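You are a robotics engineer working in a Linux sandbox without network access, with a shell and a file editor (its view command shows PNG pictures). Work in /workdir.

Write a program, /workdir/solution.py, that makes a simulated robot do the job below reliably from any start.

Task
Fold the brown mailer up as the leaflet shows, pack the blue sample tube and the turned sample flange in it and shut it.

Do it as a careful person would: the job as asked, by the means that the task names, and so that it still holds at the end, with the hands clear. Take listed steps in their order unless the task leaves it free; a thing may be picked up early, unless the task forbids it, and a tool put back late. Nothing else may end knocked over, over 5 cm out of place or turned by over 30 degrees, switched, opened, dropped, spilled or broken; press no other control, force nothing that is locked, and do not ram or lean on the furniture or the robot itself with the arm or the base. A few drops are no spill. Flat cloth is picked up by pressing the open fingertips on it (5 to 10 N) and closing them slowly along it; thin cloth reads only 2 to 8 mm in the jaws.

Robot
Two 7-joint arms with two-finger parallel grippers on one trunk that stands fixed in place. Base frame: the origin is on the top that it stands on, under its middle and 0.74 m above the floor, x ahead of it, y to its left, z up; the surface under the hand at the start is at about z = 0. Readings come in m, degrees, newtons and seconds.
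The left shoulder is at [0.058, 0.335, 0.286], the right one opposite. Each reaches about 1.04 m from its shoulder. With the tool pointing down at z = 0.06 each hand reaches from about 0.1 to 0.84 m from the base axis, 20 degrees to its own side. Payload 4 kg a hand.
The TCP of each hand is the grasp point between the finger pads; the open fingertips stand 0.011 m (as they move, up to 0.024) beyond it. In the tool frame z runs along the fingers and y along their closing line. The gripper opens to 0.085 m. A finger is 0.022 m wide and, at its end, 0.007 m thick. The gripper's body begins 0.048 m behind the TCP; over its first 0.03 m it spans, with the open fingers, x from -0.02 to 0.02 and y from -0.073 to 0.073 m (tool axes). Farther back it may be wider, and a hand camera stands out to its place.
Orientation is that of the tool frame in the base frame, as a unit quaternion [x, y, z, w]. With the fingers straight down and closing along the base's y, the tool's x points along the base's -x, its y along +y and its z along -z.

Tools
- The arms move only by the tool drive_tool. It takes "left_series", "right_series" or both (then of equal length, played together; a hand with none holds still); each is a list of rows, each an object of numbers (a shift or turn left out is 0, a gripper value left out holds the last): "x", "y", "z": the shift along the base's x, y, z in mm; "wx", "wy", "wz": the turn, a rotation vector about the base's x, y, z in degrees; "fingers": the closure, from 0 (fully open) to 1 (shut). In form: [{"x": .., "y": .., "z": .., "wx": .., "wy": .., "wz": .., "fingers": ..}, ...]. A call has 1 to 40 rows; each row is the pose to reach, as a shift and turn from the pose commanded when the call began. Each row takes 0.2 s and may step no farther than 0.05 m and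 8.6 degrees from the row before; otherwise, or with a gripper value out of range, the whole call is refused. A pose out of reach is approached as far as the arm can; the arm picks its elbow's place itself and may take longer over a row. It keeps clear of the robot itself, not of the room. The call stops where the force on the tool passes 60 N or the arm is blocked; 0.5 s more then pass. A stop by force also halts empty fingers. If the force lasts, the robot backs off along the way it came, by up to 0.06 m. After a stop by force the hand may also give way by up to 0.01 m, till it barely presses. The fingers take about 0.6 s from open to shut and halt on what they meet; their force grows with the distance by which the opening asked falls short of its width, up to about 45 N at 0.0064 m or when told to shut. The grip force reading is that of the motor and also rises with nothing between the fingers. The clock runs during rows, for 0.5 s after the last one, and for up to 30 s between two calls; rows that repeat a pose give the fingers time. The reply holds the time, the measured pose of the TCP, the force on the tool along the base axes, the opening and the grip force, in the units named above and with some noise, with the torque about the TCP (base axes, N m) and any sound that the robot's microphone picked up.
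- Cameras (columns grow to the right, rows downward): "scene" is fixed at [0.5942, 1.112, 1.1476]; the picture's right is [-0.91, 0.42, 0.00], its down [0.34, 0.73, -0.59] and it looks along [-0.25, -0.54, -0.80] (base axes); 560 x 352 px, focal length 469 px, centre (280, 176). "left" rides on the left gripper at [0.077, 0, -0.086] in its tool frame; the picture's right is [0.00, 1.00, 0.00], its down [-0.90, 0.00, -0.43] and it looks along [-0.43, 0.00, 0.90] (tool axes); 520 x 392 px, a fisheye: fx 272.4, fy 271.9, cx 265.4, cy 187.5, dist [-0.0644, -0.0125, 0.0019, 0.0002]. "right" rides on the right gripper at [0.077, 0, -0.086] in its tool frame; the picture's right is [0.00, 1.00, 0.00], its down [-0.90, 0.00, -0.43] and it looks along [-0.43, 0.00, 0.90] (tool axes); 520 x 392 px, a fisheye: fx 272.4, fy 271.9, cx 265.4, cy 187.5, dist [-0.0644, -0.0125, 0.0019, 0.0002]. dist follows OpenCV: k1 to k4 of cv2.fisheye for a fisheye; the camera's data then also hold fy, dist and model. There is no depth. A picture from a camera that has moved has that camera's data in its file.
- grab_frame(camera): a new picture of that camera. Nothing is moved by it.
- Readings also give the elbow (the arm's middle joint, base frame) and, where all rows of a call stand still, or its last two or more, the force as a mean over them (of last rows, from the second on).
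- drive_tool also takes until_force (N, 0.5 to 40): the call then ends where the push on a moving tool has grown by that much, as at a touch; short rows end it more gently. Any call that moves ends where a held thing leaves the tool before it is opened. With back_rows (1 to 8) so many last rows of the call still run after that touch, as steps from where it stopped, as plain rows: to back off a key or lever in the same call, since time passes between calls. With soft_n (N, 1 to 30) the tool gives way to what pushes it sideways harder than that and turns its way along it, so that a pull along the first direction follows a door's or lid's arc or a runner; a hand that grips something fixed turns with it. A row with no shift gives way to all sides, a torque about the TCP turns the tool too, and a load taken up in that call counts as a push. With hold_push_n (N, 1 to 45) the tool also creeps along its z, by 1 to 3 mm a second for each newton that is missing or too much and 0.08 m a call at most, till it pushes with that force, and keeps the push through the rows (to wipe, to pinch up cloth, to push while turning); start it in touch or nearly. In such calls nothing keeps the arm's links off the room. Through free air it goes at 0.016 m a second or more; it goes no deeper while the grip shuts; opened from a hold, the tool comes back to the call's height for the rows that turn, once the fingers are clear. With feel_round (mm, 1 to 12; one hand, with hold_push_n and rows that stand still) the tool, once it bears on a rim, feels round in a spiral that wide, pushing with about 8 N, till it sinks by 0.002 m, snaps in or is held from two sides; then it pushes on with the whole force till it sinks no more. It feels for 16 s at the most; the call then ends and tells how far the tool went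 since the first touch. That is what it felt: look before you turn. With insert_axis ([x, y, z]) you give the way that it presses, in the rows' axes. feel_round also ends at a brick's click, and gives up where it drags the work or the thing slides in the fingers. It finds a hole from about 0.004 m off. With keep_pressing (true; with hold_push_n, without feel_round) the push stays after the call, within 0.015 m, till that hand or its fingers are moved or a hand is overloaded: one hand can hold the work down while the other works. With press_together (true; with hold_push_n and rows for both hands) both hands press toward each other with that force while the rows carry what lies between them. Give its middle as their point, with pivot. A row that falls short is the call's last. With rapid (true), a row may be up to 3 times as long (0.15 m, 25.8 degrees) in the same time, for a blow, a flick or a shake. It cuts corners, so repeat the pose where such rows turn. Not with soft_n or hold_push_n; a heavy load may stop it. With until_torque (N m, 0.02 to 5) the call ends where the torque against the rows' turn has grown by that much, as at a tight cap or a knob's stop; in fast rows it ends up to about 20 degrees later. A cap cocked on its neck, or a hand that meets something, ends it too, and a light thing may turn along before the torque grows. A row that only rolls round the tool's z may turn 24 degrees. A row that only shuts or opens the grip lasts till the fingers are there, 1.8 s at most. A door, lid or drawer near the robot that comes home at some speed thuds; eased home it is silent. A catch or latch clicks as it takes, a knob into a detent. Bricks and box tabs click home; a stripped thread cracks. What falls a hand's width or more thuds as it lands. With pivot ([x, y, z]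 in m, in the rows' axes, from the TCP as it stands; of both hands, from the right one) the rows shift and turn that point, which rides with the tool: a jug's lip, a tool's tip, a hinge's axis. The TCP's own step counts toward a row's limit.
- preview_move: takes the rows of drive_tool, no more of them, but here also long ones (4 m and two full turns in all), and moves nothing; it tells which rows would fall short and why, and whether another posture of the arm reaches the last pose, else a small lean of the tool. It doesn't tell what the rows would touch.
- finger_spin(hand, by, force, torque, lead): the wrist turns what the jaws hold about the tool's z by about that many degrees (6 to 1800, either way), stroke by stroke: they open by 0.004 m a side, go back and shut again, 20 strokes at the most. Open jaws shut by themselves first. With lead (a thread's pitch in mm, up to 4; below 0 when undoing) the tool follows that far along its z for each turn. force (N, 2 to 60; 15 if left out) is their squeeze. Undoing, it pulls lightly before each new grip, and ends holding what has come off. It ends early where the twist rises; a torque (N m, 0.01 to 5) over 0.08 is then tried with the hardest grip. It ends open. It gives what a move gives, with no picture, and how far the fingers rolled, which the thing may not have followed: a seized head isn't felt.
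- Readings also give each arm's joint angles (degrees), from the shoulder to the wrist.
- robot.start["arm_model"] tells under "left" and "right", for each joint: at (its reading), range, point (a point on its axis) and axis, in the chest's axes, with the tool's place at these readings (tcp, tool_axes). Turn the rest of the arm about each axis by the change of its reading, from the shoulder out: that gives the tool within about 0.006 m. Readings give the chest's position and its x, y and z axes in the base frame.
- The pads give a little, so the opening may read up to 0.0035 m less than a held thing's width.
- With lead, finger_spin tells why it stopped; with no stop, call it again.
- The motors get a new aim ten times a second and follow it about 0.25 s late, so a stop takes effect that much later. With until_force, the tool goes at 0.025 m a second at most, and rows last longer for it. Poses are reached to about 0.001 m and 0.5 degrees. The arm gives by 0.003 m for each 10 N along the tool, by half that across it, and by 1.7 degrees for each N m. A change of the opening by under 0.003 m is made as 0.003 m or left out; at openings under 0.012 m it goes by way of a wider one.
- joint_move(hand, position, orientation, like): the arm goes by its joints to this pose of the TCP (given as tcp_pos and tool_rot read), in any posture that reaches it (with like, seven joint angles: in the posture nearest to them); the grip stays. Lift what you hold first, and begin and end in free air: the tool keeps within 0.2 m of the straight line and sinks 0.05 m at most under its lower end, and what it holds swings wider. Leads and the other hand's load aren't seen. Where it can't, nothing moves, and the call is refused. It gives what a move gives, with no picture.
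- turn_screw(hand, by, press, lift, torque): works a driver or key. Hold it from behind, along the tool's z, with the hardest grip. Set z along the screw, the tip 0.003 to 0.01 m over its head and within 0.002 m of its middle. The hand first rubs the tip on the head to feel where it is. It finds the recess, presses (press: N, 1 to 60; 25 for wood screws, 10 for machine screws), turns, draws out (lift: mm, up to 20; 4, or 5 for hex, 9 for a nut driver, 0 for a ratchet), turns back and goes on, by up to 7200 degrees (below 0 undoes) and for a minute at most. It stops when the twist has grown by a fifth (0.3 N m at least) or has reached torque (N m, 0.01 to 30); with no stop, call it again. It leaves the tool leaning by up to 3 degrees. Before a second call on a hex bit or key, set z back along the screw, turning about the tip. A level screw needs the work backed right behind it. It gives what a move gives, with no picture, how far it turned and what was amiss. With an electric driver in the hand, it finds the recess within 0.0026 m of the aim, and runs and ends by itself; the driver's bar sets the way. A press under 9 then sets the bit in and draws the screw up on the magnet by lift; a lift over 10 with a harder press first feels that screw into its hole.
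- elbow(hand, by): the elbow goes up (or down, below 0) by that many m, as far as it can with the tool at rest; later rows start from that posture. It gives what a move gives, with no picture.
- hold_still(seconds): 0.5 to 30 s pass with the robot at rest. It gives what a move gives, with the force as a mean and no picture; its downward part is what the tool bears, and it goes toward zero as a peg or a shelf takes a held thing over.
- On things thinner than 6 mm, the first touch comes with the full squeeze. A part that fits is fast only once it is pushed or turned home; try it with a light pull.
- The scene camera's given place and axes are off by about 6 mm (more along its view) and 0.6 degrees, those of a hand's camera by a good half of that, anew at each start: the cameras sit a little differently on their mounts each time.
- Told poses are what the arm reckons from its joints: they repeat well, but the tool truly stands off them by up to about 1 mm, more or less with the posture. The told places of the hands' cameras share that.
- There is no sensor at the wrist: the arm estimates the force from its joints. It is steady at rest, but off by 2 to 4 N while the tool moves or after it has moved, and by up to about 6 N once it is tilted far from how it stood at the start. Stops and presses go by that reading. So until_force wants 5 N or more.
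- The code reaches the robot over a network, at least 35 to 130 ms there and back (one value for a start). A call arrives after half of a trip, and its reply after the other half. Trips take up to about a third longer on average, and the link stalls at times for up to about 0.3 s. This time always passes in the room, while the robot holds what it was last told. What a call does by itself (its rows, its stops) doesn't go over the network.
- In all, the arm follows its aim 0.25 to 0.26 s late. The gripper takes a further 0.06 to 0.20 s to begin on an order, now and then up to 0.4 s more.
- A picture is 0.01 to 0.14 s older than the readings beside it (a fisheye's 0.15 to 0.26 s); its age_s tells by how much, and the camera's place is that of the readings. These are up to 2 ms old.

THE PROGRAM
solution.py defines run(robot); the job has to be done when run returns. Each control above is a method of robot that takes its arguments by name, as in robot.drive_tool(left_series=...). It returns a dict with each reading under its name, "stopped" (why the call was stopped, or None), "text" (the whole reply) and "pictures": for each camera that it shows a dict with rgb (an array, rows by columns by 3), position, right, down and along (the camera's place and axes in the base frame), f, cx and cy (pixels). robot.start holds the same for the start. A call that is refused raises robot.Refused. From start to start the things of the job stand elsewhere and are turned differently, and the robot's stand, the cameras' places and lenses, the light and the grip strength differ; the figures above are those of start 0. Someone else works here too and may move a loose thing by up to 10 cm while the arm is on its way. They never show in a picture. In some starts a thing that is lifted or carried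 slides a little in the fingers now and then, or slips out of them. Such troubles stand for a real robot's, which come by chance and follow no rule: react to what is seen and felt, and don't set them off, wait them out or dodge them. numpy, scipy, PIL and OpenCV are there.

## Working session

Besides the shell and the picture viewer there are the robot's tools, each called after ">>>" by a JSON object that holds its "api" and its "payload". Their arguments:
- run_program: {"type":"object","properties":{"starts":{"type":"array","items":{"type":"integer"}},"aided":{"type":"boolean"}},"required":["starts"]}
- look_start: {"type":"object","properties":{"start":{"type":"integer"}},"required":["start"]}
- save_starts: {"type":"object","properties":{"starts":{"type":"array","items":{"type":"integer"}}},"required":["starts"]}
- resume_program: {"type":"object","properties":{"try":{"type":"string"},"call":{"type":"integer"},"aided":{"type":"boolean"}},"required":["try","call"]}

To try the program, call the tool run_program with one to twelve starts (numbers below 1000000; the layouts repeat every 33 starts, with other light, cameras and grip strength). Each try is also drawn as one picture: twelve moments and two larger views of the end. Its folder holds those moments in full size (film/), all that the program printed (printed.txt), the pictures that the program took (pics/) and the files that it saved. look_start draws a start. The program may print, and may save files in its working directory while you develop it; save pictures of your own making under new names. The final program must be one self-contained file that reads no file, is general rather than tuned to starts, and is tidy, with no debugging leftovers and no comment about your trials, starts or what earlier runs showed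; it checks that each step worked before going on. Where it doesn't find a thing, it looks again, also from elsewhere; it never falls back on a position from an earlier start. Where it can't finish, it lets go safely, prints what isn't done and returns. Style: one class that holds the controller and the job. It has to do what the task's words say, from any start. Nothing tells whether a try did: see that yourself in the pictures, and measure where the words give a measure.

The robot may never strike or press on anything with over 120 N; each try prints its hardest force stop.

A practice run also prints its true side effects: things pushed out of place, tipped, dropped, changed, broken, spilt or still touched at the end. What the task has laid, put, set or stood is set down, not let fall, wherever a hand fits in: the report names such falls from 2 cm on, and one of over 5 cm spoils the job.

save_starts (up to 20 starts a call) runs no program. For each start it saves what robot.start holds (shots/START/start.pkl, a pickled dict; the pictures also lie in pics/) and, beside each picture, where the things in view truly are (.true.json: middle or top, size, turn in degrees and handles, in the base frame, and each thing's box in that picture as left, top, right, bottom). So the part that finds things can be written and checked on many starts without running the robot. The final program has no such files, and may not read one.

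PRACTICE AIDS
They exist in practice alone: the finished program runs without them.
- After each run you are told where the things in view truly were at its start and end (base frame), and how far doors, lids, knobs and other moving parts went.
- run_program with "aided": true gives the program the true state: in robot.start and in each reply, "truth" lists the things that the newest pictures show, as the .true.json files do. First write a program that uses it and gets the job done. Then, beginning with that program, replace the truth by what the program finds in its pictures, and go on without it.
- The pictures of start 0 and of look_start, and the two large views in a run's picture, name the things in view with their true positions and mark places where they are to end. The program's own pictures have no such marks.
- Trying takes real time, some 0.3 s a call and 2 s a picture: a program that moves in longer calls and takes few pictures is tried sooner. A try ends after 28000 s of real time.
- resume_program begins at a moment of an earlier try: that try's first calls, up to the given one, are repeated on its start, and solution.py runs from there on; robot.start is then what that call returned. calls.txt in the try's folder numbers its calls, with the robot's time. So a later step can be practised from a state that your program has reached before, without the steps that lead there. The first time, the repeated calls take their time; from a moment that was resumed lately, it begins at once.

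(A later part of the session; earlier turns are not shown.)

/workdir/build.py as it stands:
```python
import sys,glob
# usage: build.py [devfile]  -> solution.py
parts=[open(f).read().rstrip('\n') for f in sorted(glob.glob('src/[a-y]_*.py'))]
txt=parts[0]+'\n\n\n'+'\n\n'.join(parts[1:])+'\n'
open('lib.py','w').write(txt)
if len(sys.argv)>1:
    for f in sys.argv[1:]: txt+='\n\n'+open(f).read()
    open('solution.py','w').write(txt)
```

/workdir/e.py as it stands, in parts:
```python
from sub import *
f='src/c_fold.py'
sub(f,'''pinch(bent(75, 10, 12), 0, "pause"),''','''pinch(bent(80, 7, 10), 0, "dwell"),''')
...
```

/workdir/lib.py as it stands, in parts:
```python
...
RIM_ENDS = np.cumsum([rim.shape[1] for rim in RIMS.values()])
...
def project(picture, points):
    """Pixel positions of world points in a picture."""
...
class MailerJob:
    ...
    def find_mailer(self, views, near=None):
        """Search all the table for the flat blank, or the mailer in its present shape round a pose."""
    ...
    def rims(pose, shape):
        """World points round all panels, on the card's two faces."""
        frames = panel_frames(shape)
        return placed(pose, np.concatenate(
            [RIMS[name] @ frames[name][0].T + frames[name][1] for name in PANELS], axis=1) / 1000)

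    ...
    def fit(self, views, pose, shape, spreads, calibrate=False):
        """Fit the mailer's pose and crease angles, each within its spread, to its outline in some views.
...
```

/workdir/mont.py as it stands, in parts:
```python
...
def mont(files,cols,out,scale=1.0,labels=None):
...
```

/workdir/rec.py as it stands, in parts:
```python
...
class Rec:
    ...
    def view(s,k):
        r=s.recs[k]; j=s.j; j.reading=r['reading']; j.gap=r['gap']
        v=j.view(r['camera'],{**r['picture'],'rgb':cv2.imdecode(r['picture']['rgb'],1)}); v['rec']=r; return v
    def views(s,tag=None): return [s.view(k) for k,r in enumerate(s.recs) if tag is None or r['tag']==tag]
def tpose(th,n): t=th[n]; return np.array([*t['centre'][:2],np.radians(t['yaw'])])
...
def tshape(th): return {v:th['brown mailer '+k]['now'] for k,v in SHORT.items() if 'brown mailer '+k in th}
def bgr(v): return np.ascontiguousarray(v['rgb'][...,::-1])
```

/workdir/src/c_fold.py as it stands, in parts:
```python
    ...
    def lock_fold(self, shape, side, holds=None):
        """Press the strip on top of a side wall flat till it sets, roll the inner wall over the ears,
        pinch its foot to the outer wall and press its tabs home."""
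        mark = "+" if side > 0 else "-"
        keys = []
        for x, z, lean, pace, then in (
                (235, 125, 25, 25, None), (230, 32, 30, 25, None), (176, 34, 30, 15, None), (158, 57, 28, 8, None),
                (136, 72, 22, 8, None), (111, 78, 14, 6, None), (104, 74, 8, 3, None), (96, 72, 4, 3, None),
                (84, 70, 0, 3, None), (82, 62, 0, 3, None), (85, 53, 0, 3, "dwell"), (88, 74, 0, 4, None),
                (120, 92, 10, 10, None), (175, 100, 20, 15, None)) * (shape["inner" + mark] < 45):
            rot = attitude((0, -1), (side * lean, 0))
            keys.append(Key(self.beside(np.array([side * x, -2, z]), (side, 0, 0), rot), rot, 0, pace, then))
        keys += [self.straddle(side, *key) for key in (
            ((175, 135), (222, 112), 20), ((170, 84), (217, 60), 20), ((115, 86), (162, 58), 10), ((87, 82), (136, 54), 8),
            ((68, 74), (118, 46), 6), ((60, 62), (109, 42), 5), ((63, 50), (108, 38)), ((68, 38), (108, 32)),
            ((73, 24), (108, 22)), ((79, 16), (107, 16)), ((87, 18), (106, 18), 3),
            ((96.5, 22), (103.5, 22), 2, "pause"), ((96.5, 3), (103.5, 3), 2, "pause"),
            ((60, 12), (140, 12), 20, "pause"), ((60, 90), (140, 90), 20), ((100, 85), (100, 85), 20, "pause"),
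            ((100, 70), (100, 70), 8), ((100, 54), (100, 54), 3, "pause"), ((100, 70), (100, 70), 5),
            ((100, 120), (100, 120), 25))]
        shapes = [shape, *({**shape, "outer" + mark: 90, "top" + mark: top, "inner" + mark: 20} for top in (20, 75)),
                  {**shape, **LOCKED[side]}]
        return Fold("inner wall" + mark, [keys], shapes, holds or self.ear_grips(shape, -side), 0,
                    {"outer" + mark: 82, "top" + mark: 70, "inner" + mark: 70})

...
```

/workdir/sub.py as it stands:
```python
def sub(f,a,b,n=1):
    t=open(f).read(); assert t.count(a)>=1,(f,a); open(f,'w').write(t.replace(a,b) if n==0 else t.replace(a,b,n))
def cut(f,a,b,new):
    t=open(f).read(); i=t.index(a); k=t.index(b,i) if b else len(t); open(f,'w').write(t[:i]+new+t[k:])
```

>>> {"api": "resume_program", "payload": {"try": "061_start5", "call": 397, "aided": true}}

```text
start 5: the program ran to its end; ended at 808 s after 80 calls; force stops 0; side effects: none; picture: runs/063_start5/film.png
truly, at the start (base frame, m): brown mailer middle [0.262, 0.394, 0.002], turned -149.0 degrees; blue sample tube middle [0.412, 0.588, 0.01], turned 168.0 degrees; brown mailer inside top [0.264, 0.391, 0.003], turned -149.0 degrees; turned sample flange middle [0.043, 0.151, 0.009], turned -16.0 degrees; leaflet middle [0.455, 0.012, 0.133], turned -144.0 degrees; brown mailer left inner wall middle [0.436, 0.501, 0.002], turned to 0.0 degrees (shut 90.0, open 0.0); brown mailer left front ear middle [0.323, 0.536, 0.002], turned to -0.0 degrees (shut 90.0, open 0.0); brown mailer left wall top middle [0.407, 0.483, 0.002], turned to 0.0 degrees (shut 90.0, open 0.0); brown mailer left outer wall middle [0.377, 0.465, 0.002], turned to -0.0 degrees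 (shut 90.0, open 0.0); brown mailer tuck flap middle [0.4, 0.168, 0.002], turned to -0.0 degrees (shut 90.0, open 0.0); brown mailer right lid wing middle [0.258, 0.18, 0.002], turned to 0.0 degrees (shut 90.0, open 0.0); brown mailer lid middle [0.356, 0.241, 0.002], turned to -0.0 degrees (shut 90.0, open 0.0); brown mailer left back ear middle [0.416, 0.384, 0.002], turned to 0.0 degrees (shut 90.0, open 0.0); brown mailer front wall middle [0.215, 0.471, 0.002], turned to 0.0 degrees (shut 90.0, open 0.0); brown mailer right back ear middle [0.201, 0.252, 0.002], turned to 0.0 degrees (shut 90.0, open 0.0); brown mailer left lid wing middle [0.454, 0.301, 0.002], turned to 0.0 degrees (shut 90.0, open 0.0)
truly, at the end (base frame, m): brown mailer middle [0.372, 0.358, 0.002], turned -133.0 degrees; blue sample tube middle [0.575, 0.746, 0.01], turned 0.0 degrees; brown mailer inside top [0.375, 0.355, 0.003], turned -133.0 degrees; turned sample flange middle [0.043, 0.151, 0.009], turned -16.0 degrees; brown mailer right back ear middle [0.327, 0.259, 0.033], turned to 83.4 degrees (shut 90.0, open 0.0); brown mailer right front ear middle [0.278, 0.306, 0.033], turned to 85.5 degrees (shut 90.0, open 0.0); brown mailer left wall top middle [0.44, 0.431, 0.065], turned to 89.8 degrees (shut 90.0, open 0.0); brown mailer right lid wing middle [0.361, 0.211, 0.114], turned to -0.2 degrees (shut 90.0, open 0.0); brown mailer right outer wall middle [0.28, 0.259, 0.002], turned to 0.6 degrees (shut 90.0, open 0.0); brown mailer left lid wing middle [0.518, 0.38, 0.114], turned to 0.4 degrees (shut 90.0, open 0.0); brown mailer left inner wall middle [0.438, 0.428, 0.034], turned to 89.5 degrees (shut 90.0, open 0.0); brown mailer left outer wall middle [0.443, 0.434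, 0.033], turned to 89.5 degrees (shut 90.0, open 0.0); brown mailer left front ear middle [0.416, 0.454, 0.033], turned to 89.5 degrees (shut 90.0, open 0.0); brown mailer right wall top middle [0.257, 0.233, 0.002], turned to -0.0 degrees (shut 90.0, open 0.0); brown mailer left back ear middle [0.465, 0.408, 0.033], turned to 89.5 degrees (shut 90.0, open 0.0); brown mailer back wall middle [0.416, 0.317, 0.033], turned to 87.5 degrees (shut 90.0, open 0.0)
truly, parts that move: brown mailer left inner wall turns from 90 (shut) to 0 (open) degrees: 0 at the start, 0 to 109.3 on the way, 89.5 at the end; brown mailer left front ear turns from 90 (shut) to 0 (open) degrees: -0 at the start, -0 to 91.4 on the way, 89.5 at the end; brown mailer left wall top turns from 90 (shut) to 0 (open) degrees: 0 at the start, 0 to 98 on the way, 89.8 at the end; brown mailer left outer wall turns from 90 (shut) to 0 (open) degrees: -0 at the start, -0 to 90.5 on the way, 89.5 at the end; brown mailer tuck flap turns from 90 (shut) to 0 (open) degrees: -0 at the start, -0 to 0.6 on the way, 0.6 at the end; brown mailer right lid wing turns from 90 (shut) to 0 (open) degrees: 0 at the start, -0.2 to 0 on the way, -0.2 at the end; brown mailer lid turns from 90 (shut) to 0 (open) degrees: -0 at the start, -29.4 to -0 on the way, -28.9 at the end; brown mailer left back ear turns from 90 (shut) to 0 (open) degrees: 0 at the start, 0 to 92.8 on the way, 89.5 at the end
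side wall- slack 0.023
[0.366 0.360 0.002 -130.0 t0] f=86 b=72 lid=-29 fe-=84 fe+=86 be-=86 be+=83 o-=45 t-=14 i-=8 o+=0 t+=-0 i+=-0
inner wall- slack 0.030
[0.372 0.358 0.002 -133.0 t0] f=86 b=88 lid=-29 fe-=90 fe+=86 be-=90 be+=83 o-=90 t-=90 i-=90 o+=1 t+=-0 i+=-0
```

```bash
cd /workdir; sed -n '/INNER/,$p' runs/063_start5/steps.txt | head -44 | awk 'NR<6 || !/ k(2|3|4|5|6|12|13|14|15|16|30|31|34)\[/' | cut -c1-150
```

```text
32 t733 INNER WALL- left [ 0.366  0.36  -2.269] slack 0.030 k -242,-2,122 hold 102,38,32 0,-100,-3 0,3,-100
37 t744       k1[102,38,32] 102,39,32 op40/0 F 0,-3,1 H-1 [0.366 0.360 o+=0
38 t746       k2[102,38,32] 102,38,31 op3/31 F 0,-2,1 H-1 [0.365 0.358 be+=90 o-=44
39 t749       k3[102,32,14] 100,31,22 op3/30 F 1,-1,11 H-1 [0.368 b=92
40 t750       k4[102,33,17] 100,33,24 op3/31 F 0,-1,9 H-1 -131.0 b=87 be+=89
42 t754       k1[-237,-2,28] -237,-2,29 op0/29 F 1,0,1 H8 [0.369
48 t763       k7[-104,-2,71] -105,-2,72 op0/28 F -3,-2,0 H9 [0.367 fe-=90 be-=90 o-=90 t-=24 i-=11
49 t765       k8[-92,-2,70] -97,-2,73 op0/29 F -9,-3,3 H10 [0.365 0.356 -129.0 fe-=91 be-=92 be+=91 t-=37 i-=14
50 t766       k9[-90,-2,62] -92,-2,67 op0/29 F -3,-2,8 H10 be-=93 t-=75 i-=13
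51 t767       k10[-93,-2,53] -93,-2,64 op0/29 F 4,-3,27 H10 fe-=90 be-=90 t-=95 i-=8
53 t777       k11[-96,-2,74] -95,-2,74 op0/30 F 0,0,0 H10 0.357 -130.0 fe-=88 be-=88 o-=81 t-=66
59 t785       k17[-111,-2,68] -110,-1,69 op56/0 F 1,0,0 H10 fe-=87 be-=88 o-=73 t-=69 i-=9
60 t787       k18[-93,-2,60] -93,-2,61 op59/0 F 1,0,2 H10 [0.364 fe-=88 be-=89 o-=83 t-=74 i-=10
61 t788       k19[-84,-2,52] -84,-2,53 op54/0 F 0,0,1 H10 fe-=89 o-=88 t-=85 i-=12
62 t789       k20[-86,-2,44] -84,-1,45 op47/2 F 0,0,4 H10 fe-=91 o-=87 t-=90 i-=24
63 t790       k21[-88,-2,35] -87,-2,36 op41/1 F 1,1,2 H10 fe-=89 o-=88 t-=97 i-=37
64 t791       k22[-90,-2,23] -89,-2,23 op36/1 F 2,0,2 H10 fe-=90 o-=89 t-=98 i-=54
65 t792       k23[-93,-2,16] -91,-2,17 op28/1 F 3,-2,4 H10 [0.365 0.358 i-=64
66 t793       k24[-97,-2,18] -93,-2,19 op23/16 F 4,-1,1 H8 [0.366 0.359 -130.0 fe-=89 be+=90 t-=90 i-=74
67 t794       k25[-100,-2,22] -99,-2,22 op9/11 F 3,0,-1 H8 0.360 fe-=90 be-=90 o-=90 t-=71 i-=109
68 t797    !! heard: click, click
68 t797       k26[-100,-2,3] -100,-1,10 op9/12 F 3,-2,17 H8 t-=82 i-=99 o+=1
69 t798       k27[-100,-2,12] -99,-1,12 op81/0 F 0,0,-1 H8 0.359 i-=97
70 t799       k28[-100,-2,90] -99,-2,91 op81/0 F 0,-1,-3 H8 
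71 t800       k29[-100,-2,85] -99,-2,86 op0/28 F 1,0,-1 H8 
74 t804       k32[-100,-2,70] -99,-2,70 op0/29 F 0,-1,-1 H8 [0.366 t-=90
75 t805       k33[-100,-2,120] -100,-1,121 op0/29 F 0,1,0 H8 [0.367
```

```bash
cd /workdir; export OMP_NUM_THREADS=1; python - <<'E'
from sub import *
sub('src/c_fold.py','(85, 53, 0, 3, "dwell"), (88, 74, 0, 4, None),','(84, 58, 0, 3, "dwell"), (88, 74, 0, 4, None),')
E
python build.py; cat off.py mont.py | head -60; python - <<'E'
from rec import *
r=Rec('runs/058_start0'); last=None
for k,x in enumerate(r.recs):
    if x['tag']!=last: print(); print(k,x['tag'],end=': '); last=x['tag']
    print(x['camera'][0],end='')
E
```

```text
import pickle,time,sys
from lib import *
from lay import truth
from mont import mont
np.set_printoptions(precision=3,suppress=True,linewidth=200)
class R:
    class Refused(Exception): pass
def job(i,table=None):
    r=R(); r.start=pickle.load(open(f'shots/{i}/start.pkl','rb')); j=MailerJob(r); th=truth(i)
    P=lambda n:np.array([*th[n]['centre'][:2],np.radians(th[n]['yaw'])])
    j.leaflet=P('leaflet'); j.pose=P('brown mailer'); j.table=np.array(table or [0.35,-0.05,0.])
    return j
import sys, cv2, numpy as np
def mont(files,cols,out,scale=1.0,labels=None):
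    ims=[cv2.imread(f) if isinstance(f,str) else f for f in files]
    h=max(i.shape[0] for i in ims); w=max(i.shape[1] for i in ims)
    rows=(len(ims)+cols-1)//cols
    M=np.zeros((rows*h,cols*w,3),np.uint8)
    for k,i in enumerate(ims):
        i=i.copy()
        if labels: cv2.putText(i,str(labels[k]),(4,16),0,0.55,(0,255,255),2)
        M[k//cols*h:k//cols*h+i.shape[0],k%cols*w:k%cols*w+i.shape[1]]=i
    if scale!=1: M=cv2.resize(M,None,fx=scale,fy=scale,interpolation=cv2.INTER_AREA if scale<1 else cv2.INTER_CUBIC)
    cv2.imwrite(out,M)
if __name__=='__main__':
    out,cols,scale=sys.argv[1],int(sys.argv[2]),float(sys.argv[3])
    mont(sys.argv[4:],cols,out,scale,[f.split('/')[-1] for f in sys.argv[4:]])

0 survey: srlrrlslrlrlrs
14 refind tube: l
15 refind flange: r
16 glance: l
17 locate 38 : rls
20 glance: l
21 locate 52 : lrs
24 glance: l
25 locate 63 : rls
28 glance: l
29 locate 77 : lls
32 glance: r
33 locate 109 front: lrls
37 glance: l
38 locate 140 tuck: lrls
42 glance: l
43 locate 160 : lls
46 glance: r
47 locate 207 back: lrls
51 glance: r
52 locate 237 front ear+: lrls
56 glance: l
57 locate 269 front ear-: lrls
61 glance: r
62 locate 303 back ear+: lrls
66 glance: lr
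68 locate 332 : lrs
71 glance: r
72 locate 361 back ear-: lrls
76 glance: r
77 locate 413 outer-,top-: rlls
81 glance: r
82 locate 449 outer-,top-,inner-: rlls
86 glance: l
87 locate 466 : lls
90 glance: r
91 locate 519 outer+,top+: rlls
95 glance: r
96 locate 553 outer+,top+,inner+: rlls
100 glance: r
101 locate 581 wing+: rlls
105 glance: l
106 locate 596 : rls
109 glance: r
110 locate 624 wing-: rlls
114 glance: l
115 locate 641 : lrs
118 glance: r
119 locate 665 tuck: lrls
123 None: l
124 refind tube: ll
126 locate 685 : lrs
129 None: l
130 refind tube: l
131 locate 707 : lrs
134 None: l
135 refind flange: l
136 locate 728 : lrs
139 glance: r
140 locate 766 lid,tuck: lrls
```

```bash
cd /workdir; export OMP_NUM_THREADS=1; cat > ev.py <<'E'
from rec import *
import os
def load(folder):
    r=Rec(folder); j=r.j; f=folder+'/cal.pkl'
    if os.path.exists(f): j.mounts,j.casts=pickle.load(open(f,'rb'))
    else:
        V=r.views('survey'); close=V[-7:]; P=tpose(close[-1]['rec']['truth'],'brown mailer')
        p=j.fit(close,j.find_mailer(close,P)[0],{},{},calibrate=True)[0]; print('cal',folder,(p-P)*[1000,1000,57.3])
        pickle.dump((j.mounts,j.casts),open(f,'wb'))
    ev=[]
    for k,x in enumerate(r.recs):
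        t=x['tag'] or ''
        if t.startswith('locate'):
            if not ev or ev[-1][0]!=t: ev.append((t,[]))
            ev[-1][1].append(k)
    r.events=ev; return r
def overlay(j,v,pose,shape,col=(0,255,0),im=None):
    im=bgr(v) if im is None else im
    px=project(v,j.rims(pose,shape)).mean(0)
    for p in np.split(px,RIM_ENDS[:-1]): cv2.polylines(im,[np.round(p*16).astype(np.int32)],True,col,1,cv2.LINE_AA,4)
    return im
def cardmap(v): return cv2.cvtColor(((v['card']+1)*127).astype(np.uint8),cv2.COLOR_GRAY2BGR)
if __name__=='__main__':
    for f in sys.argv[1:]: load(f)
E
(python ev.py runs/058_start{0,5,13,17} & python ev.py runs/058_start{25,28,31}; wait); python - <<'E'
from ev import *
r=load('runs/058_start0'); ims=[]
for ks in ((56,57,58,59,60)[1:],(77,78,79,80),(110,111,112,113)):
    for k in ks:
        v=r.view(k); ims.append(bgr(v))
mont(ims,4,'v/m.png',0.9)
E
```

```text
cal runs/058_start25 [1.289 1.119 0.605]
cal runs/058_start28 [ 1.621  0.158 -0.276]
cal runs/058_start31 [-0.104 -0.078 -0.073]
cal runs/058_start0 [-0.664 -0.145 -0.512]
cal runs/058_start5 [0.981 1.864 0.575]
cal runs/058_start13 [-0.341  0.923 -0.207]
cal runs/058_start17 [ 0.727 -0.022  0.361]
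```

View /workdir/v/m.png

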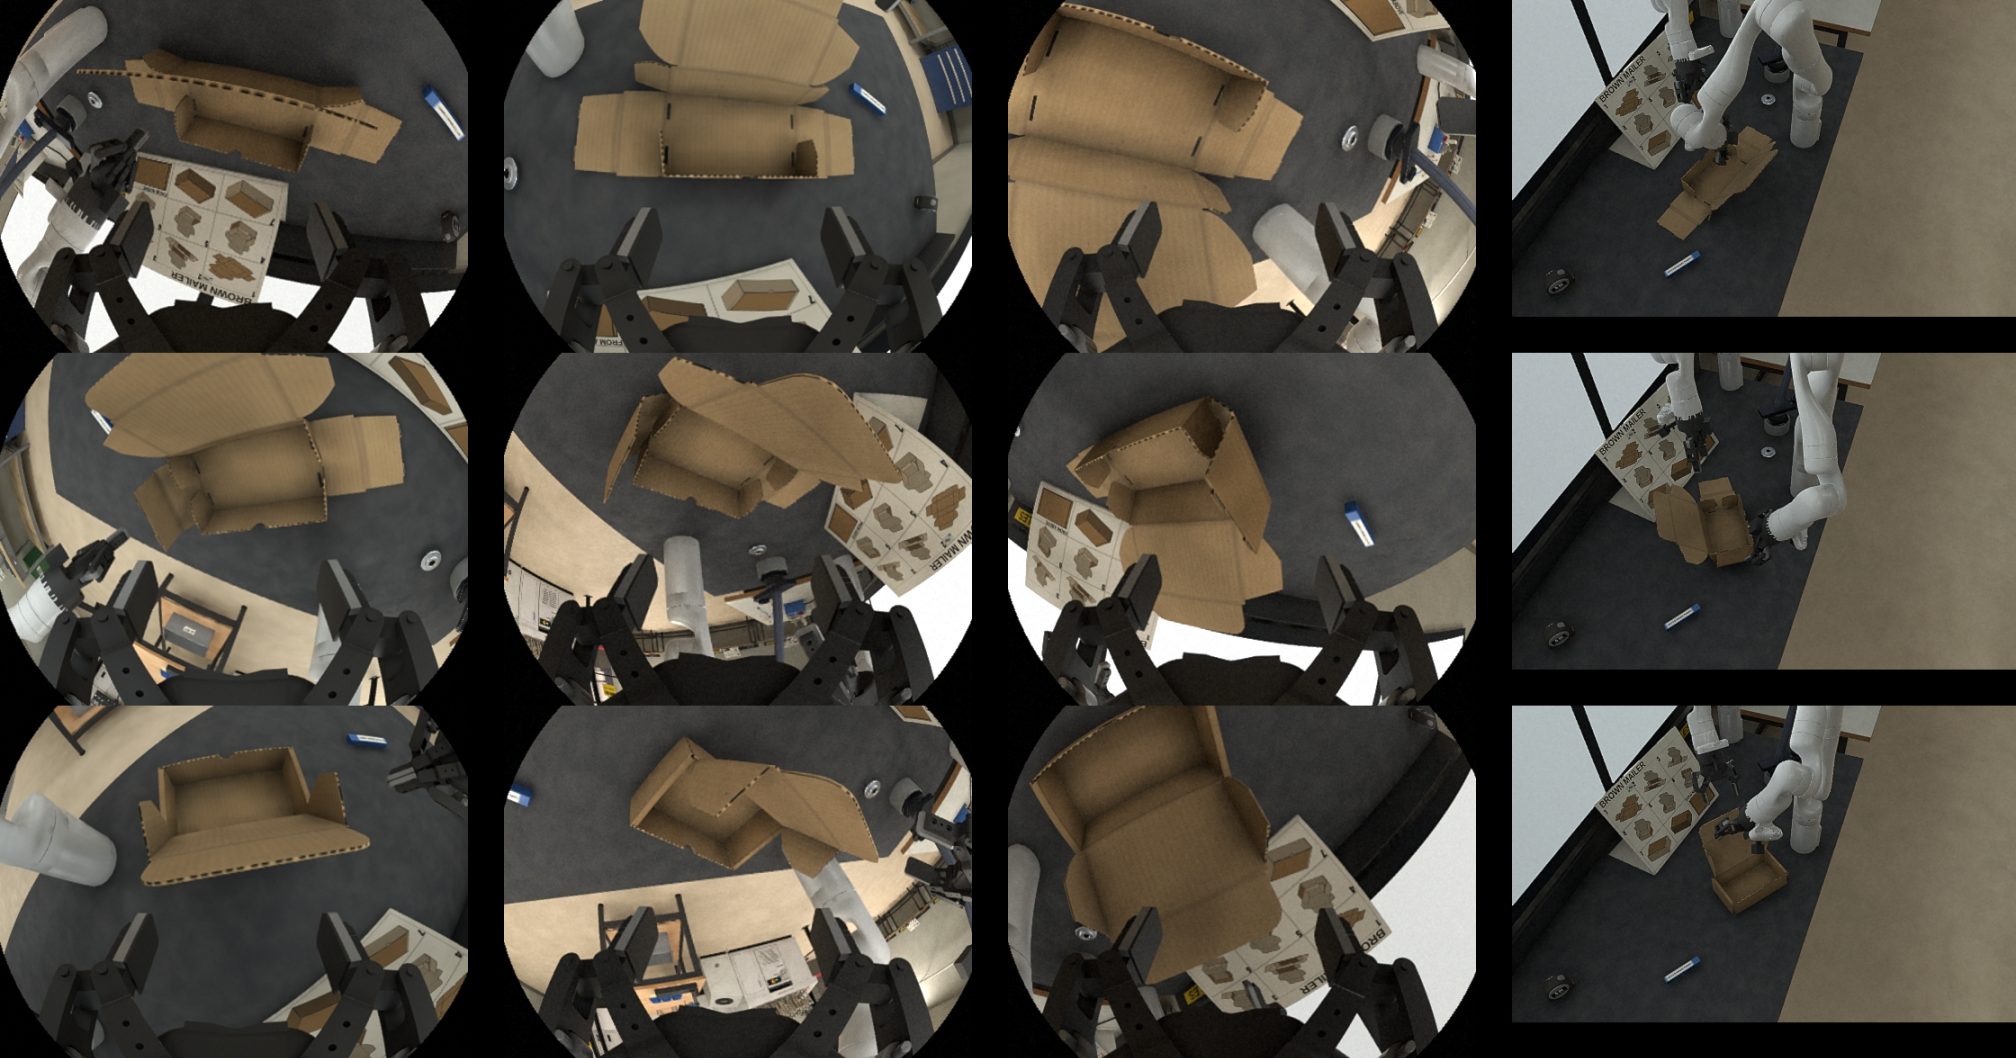

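```bash
cd /workdir; export OMP_NUM_THREADS=1; python - <<'E'
from ev import *
ims=[]
for s,n in ((0,12),(5,11),(13,6),(17,-6),(25,-1),(28,7),(31,9)):
    r=load(f'runs/058_start{s}'); t,ks=r.events[n]
    for k in (ks[0],ks[1],ks[-1]):
        v=r.view(k); th=v['rec']['truth']; ims.append(overlay(r.j,v,tpose(th,'brown mailer'),tshape(th),(0,0,255),cardmap(v)))
mont(ims,6,'v/m.png',0.62)
E
```

```text
(no output)
```

View /workdir/v/m.png

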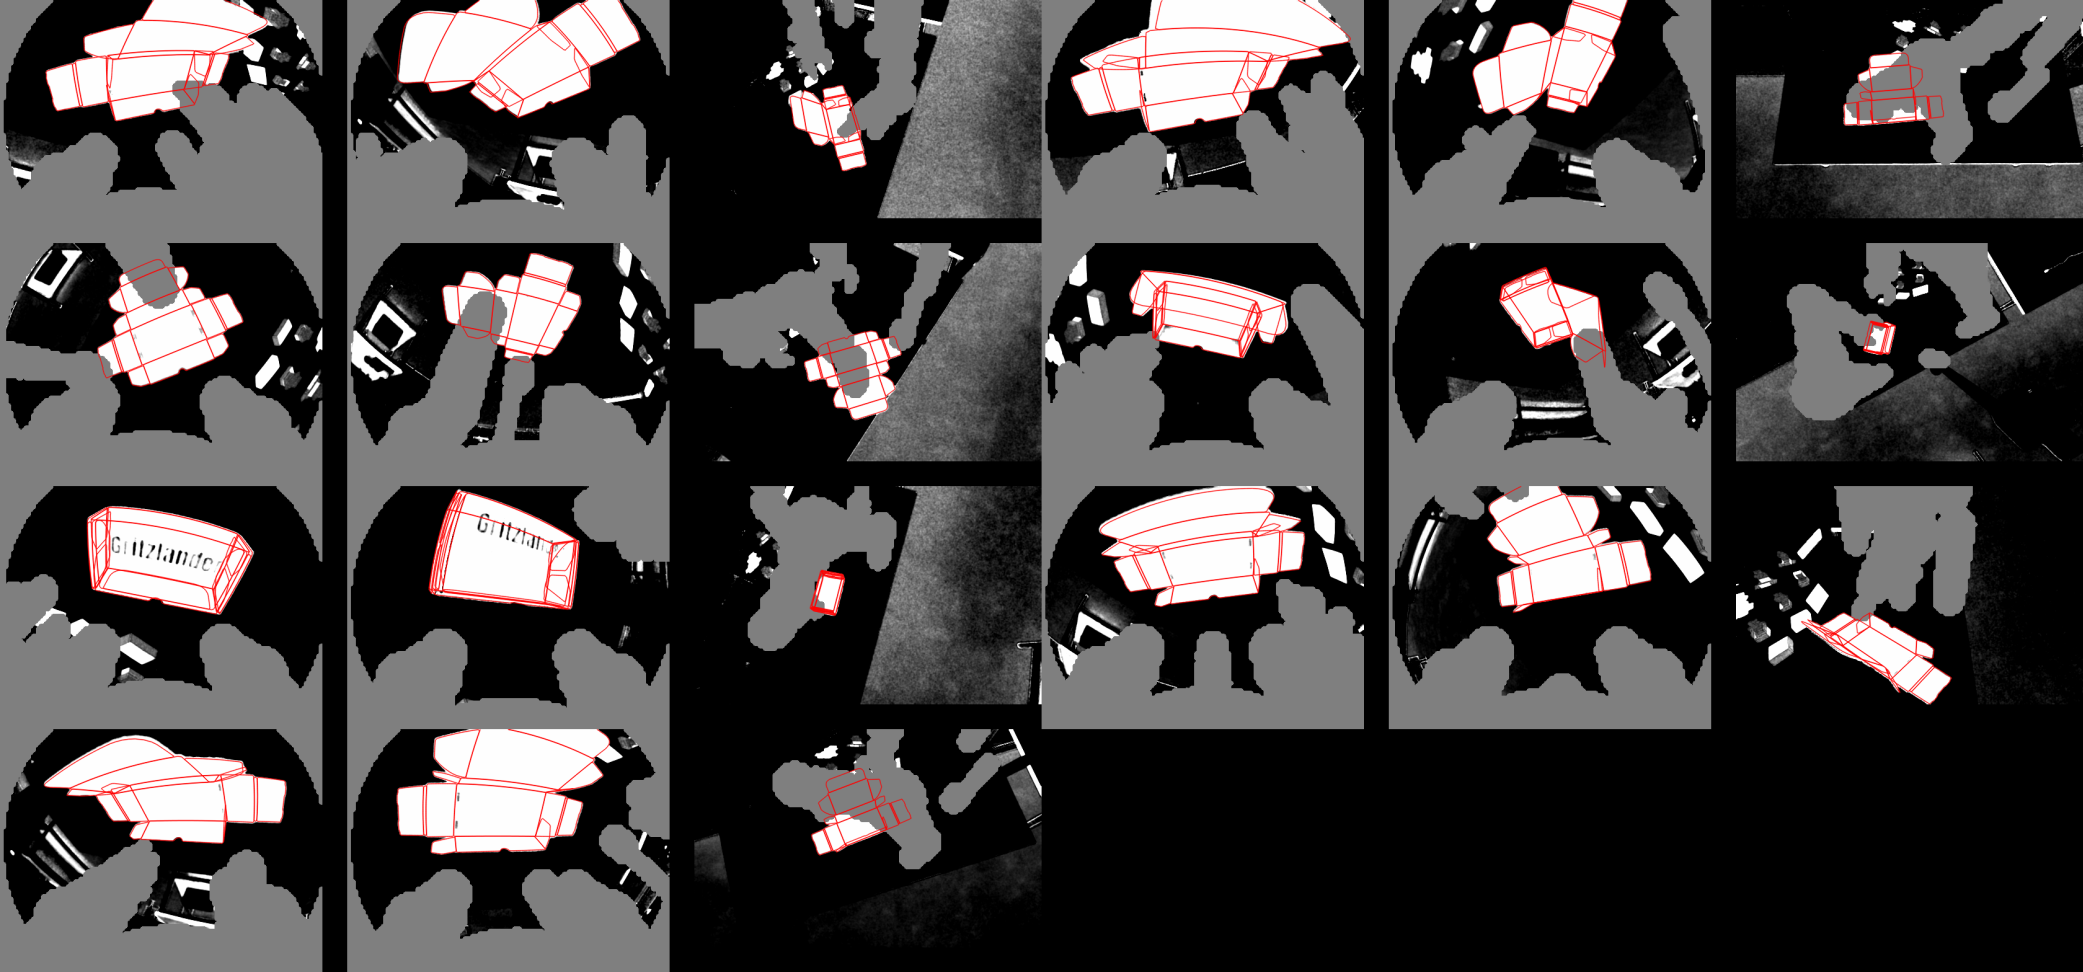

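```bash
cd /workdir; export OMP_NUM_THREADS=1; grep -h -E "TROUBLE|refind" runs/058_start*/steps.txt | cut -d' ' -f3- | sort | uniq -c | sort -rn | head -40; grep -h -A12 "INNER WALL+" runs/058_start25/steps.txt | grep -v " k[0-9]" ; grep -v " k[0-9]" runs/058_start0/steps.txt | tail -22 | cut -c1-150
```

```text
      3 TROUBLE the right hand finds nothing to press on None
      2   refind tube 0,2,1
      2   refind flange 0,-1,0
      1 TROUBLE the tube is not in the fingers None
      1   refind tube 4,-2,1
      1   refind tube 4,-1,0
      1   refind tube 3,4,-2
      1   refind tube 3,3,0
      1   refind tube 2,0,-1
      1   refind tube 1,0,1
      1   refind tube 1,-1,3
      1   refind tube 1,-1,-3
      1   refind tube -5,3,0
      1   refind tube -3,1,1
      1   refind tube -2,-3,2
      1   refind tube -1,4,2
      1   refind flange 2,0,0
      1   refind flange 2,-1,0
      1   refind flange 1,3,0
      1   refind flange 1,1,0
      1   refind flange 0,1,0
      1   refind flange 0,0,0
      1   refind flange 0,-2,0
      1   refind flange -2,-1,0
      1   refind flange -1,0,0
516 t920 INNER WALL+ left [0.429 0.328 1.745] slack 0.030 k 198,-2,124 hold -40,-60,34 88,-2,47 47,3,-88
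--
550 t972 INNER WALL+ left [0.429 0.33  1.745] slack 0.030 k 198,-2,124 hold -40,-60,34 88,-2,47 47,3,-88
588 t1001 lead [0.307 0.402 3.316]
603 t1025   at 1,-12,0 tuck=-7
603 t1025 WING- left [ 0.304  0.414 -2.967] slack 0.029 k -163,132,154 hold 0,109,156 100,0,0 0,-48,-88
632 t1075   at -1,-3,0 tuck=-2 w-=84
632 t1075 lead [ 0.371  0.382 -5.411]
646 t1103   at 0,-1,0 
646 t1103 TUCK FLAP left [0.372 0.381 0.873] slack 0.029 k 0,160,242 hold -65,-60,34 97,-1,26 26,3,-97
672 t1148   at 0,-1,0 lid=-36 tuck=57
672 t1148 transfer tube left 0,0,-100 [0.597 0.599 0.192] [0.391 0.401 4.625]
684 t1166   refind tube 3,3,0
684 t1166 TROUBLE the tube is not in the fingers None
690 t1171   at 0,0,0 
690 t1171 transfer tube left 0,0,-100 [0.563 0.539 0.209] [0.391 0.401 4.625]
707 t1197   refind tube 0,2,1
712 t1206   at 0,0,0 
712 t1206 transfer flange left -42,0,-91 [0.094 0.117 6.196] [ 0.339  0.377 -0.698]
728 t1232   refind flange 0,1,0
737 t1245   at 0,0,0 
737 t1245 LID left [0.373 0.38  0.873] slack 0.024 k 0,125,206 hold -107,-8,66 -94,0,-34 34,0,-94
765 t1288    !! stopped in row 4 (right hand): the held thing left the tool; the commanded pose is now the measured one
774 t1303   at 0,0,0 lid=91 tuck=88 w-=89
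774 t1303 DONE [0.373 0.380 0.002 50.0 t0] f=89 b=91 lid=91 tuck=88 fe-=90 fe+=90 be-=90 be+=90 o-=90 t-=83 i-=96 o+=90 t+=92 i+=87 w-=89 w+=89
```

```bash
cd /workdir; sed -n '/^673 /,/^686 /p' runs/058_start0/log.txt | grep -v "^    \[" | cut -c1-140; grep -i -E "slip|moved|someone|fell|drop" runs/058_start*/printed.txt runs/058_start*/*.txt | grep -v steps | head -5; ls runs/058_start0 | grep -v view; python - <<'E'
from ev import *
r=load('runs/058_start0')
for k in range(118,131):
    x=r.recs[k]; print(k,x['tag'],x['call'],x['truth']['blue sample tube']['centre'],x['truth']['blue sample tube']['yaw'])
E
```

```text
673 drive_tool t1151.6 [('left_series', 9)] stop=None
    l tip 312,-31,72 z0,0,-100 F0,2,1 op40.9 ff0 q-34,52,-16,68,14,62,6
674 elbow t1152.8 [] stop=None
676 drive_tool t1153.9 [('left_series', 1)] stop=None
    l tip 312,-32,37 z0,0,-100 F1,1,2 op40.9 ff0 q-30,53,-6,70,6,58,12
677 drive_tool t1156.2 [('left_series', 6)] stop=None
    l tip 312,-31,2 z0,0,-100 F-1,1,2 op22.9 ff0 q-30,56,-6,70,6,54,12
678 drive_tool t1157.1 [('left_series', 1)] stop=None
    l tip 312,-31,1 z0,0,-100 F-1,1,1 op10.7 ff0 q-30,56,-6,70,6,54,12
679 drive_tool t1158.1 [('left_series', 2)] stop=None
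    l tip 311,-31,15 z0,0,-100 F-1,1,-1 op10.7 ff0 q-30,55,-6,70,6,55,12
680 drive_tool t1160.2 [('left_series', 8)] stop=None
    l tip 311,-31,134 z0,0,-100 F0,1,0 op10.7 ff0 q-30,47,-7,63,5,70,12
681 drive_tool t1161.2 [('left_series', 2)] stop=None
    l tip 290,-5,139 z0,0,-100 F0,-2,2 op84.7 ff0 q-33,44,-9,72,7,65,23
683 drive_tool t1166.0 [('left_series', 20)] stop=None
    l tip 260,1,129 z37,-44,-82 F-1,-1,0 op84.7 ff0 q-49,31,-12,116,-67,17,-42
685 drive_tool t1168.3 [('left_series', 4)] stop=None
    l tip 237,28,178 z37,-44,-82 F-2,1,-1 op84.7 ff0 q-48,22,-5,117,-58,26,-51
686 drive_tool t1170.2 [('left_series', 6)] stop=None
cal.pkl
calls.txt
film
film.png
log.txt
pics
printed.txt
solution.py
steps.txt
118 glance 648 [0.597, 0.599, 0.01] 11.0
119 locate 665 tuck 667 [0.597, 0.599, 0.01] 11.0
120 locate 665 tuck 669 [0.597, 0.599, 0.01] 11.0
121 locate 665 tuck 671 [0.597, 0.599, 0.01] 11.0
122 locate 665 tuck 672 [0.597, 0.599, 0.01] 11.0
123 None 675 [0.597, 0.599, 0.01] 11.0
124 refind tube 682 [0.563, 0.539, 0.01] 12.0
125 refind tube 684 [0.563, 0.539, 0.01] 12.0
126 locate 685  687 [0.563, 0.539, 0.01] 12.0
127 locate 685  689 [0.563, 0.539, 0.01] 12.0
128 locate 685  690 [0.563, 0.539, 0.01] 12.0
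129 None 693 [0.563, 0.539, 0.01] 12.0
130 refind tube 707 [0.392, 0.4, 0.013] -95.0
```

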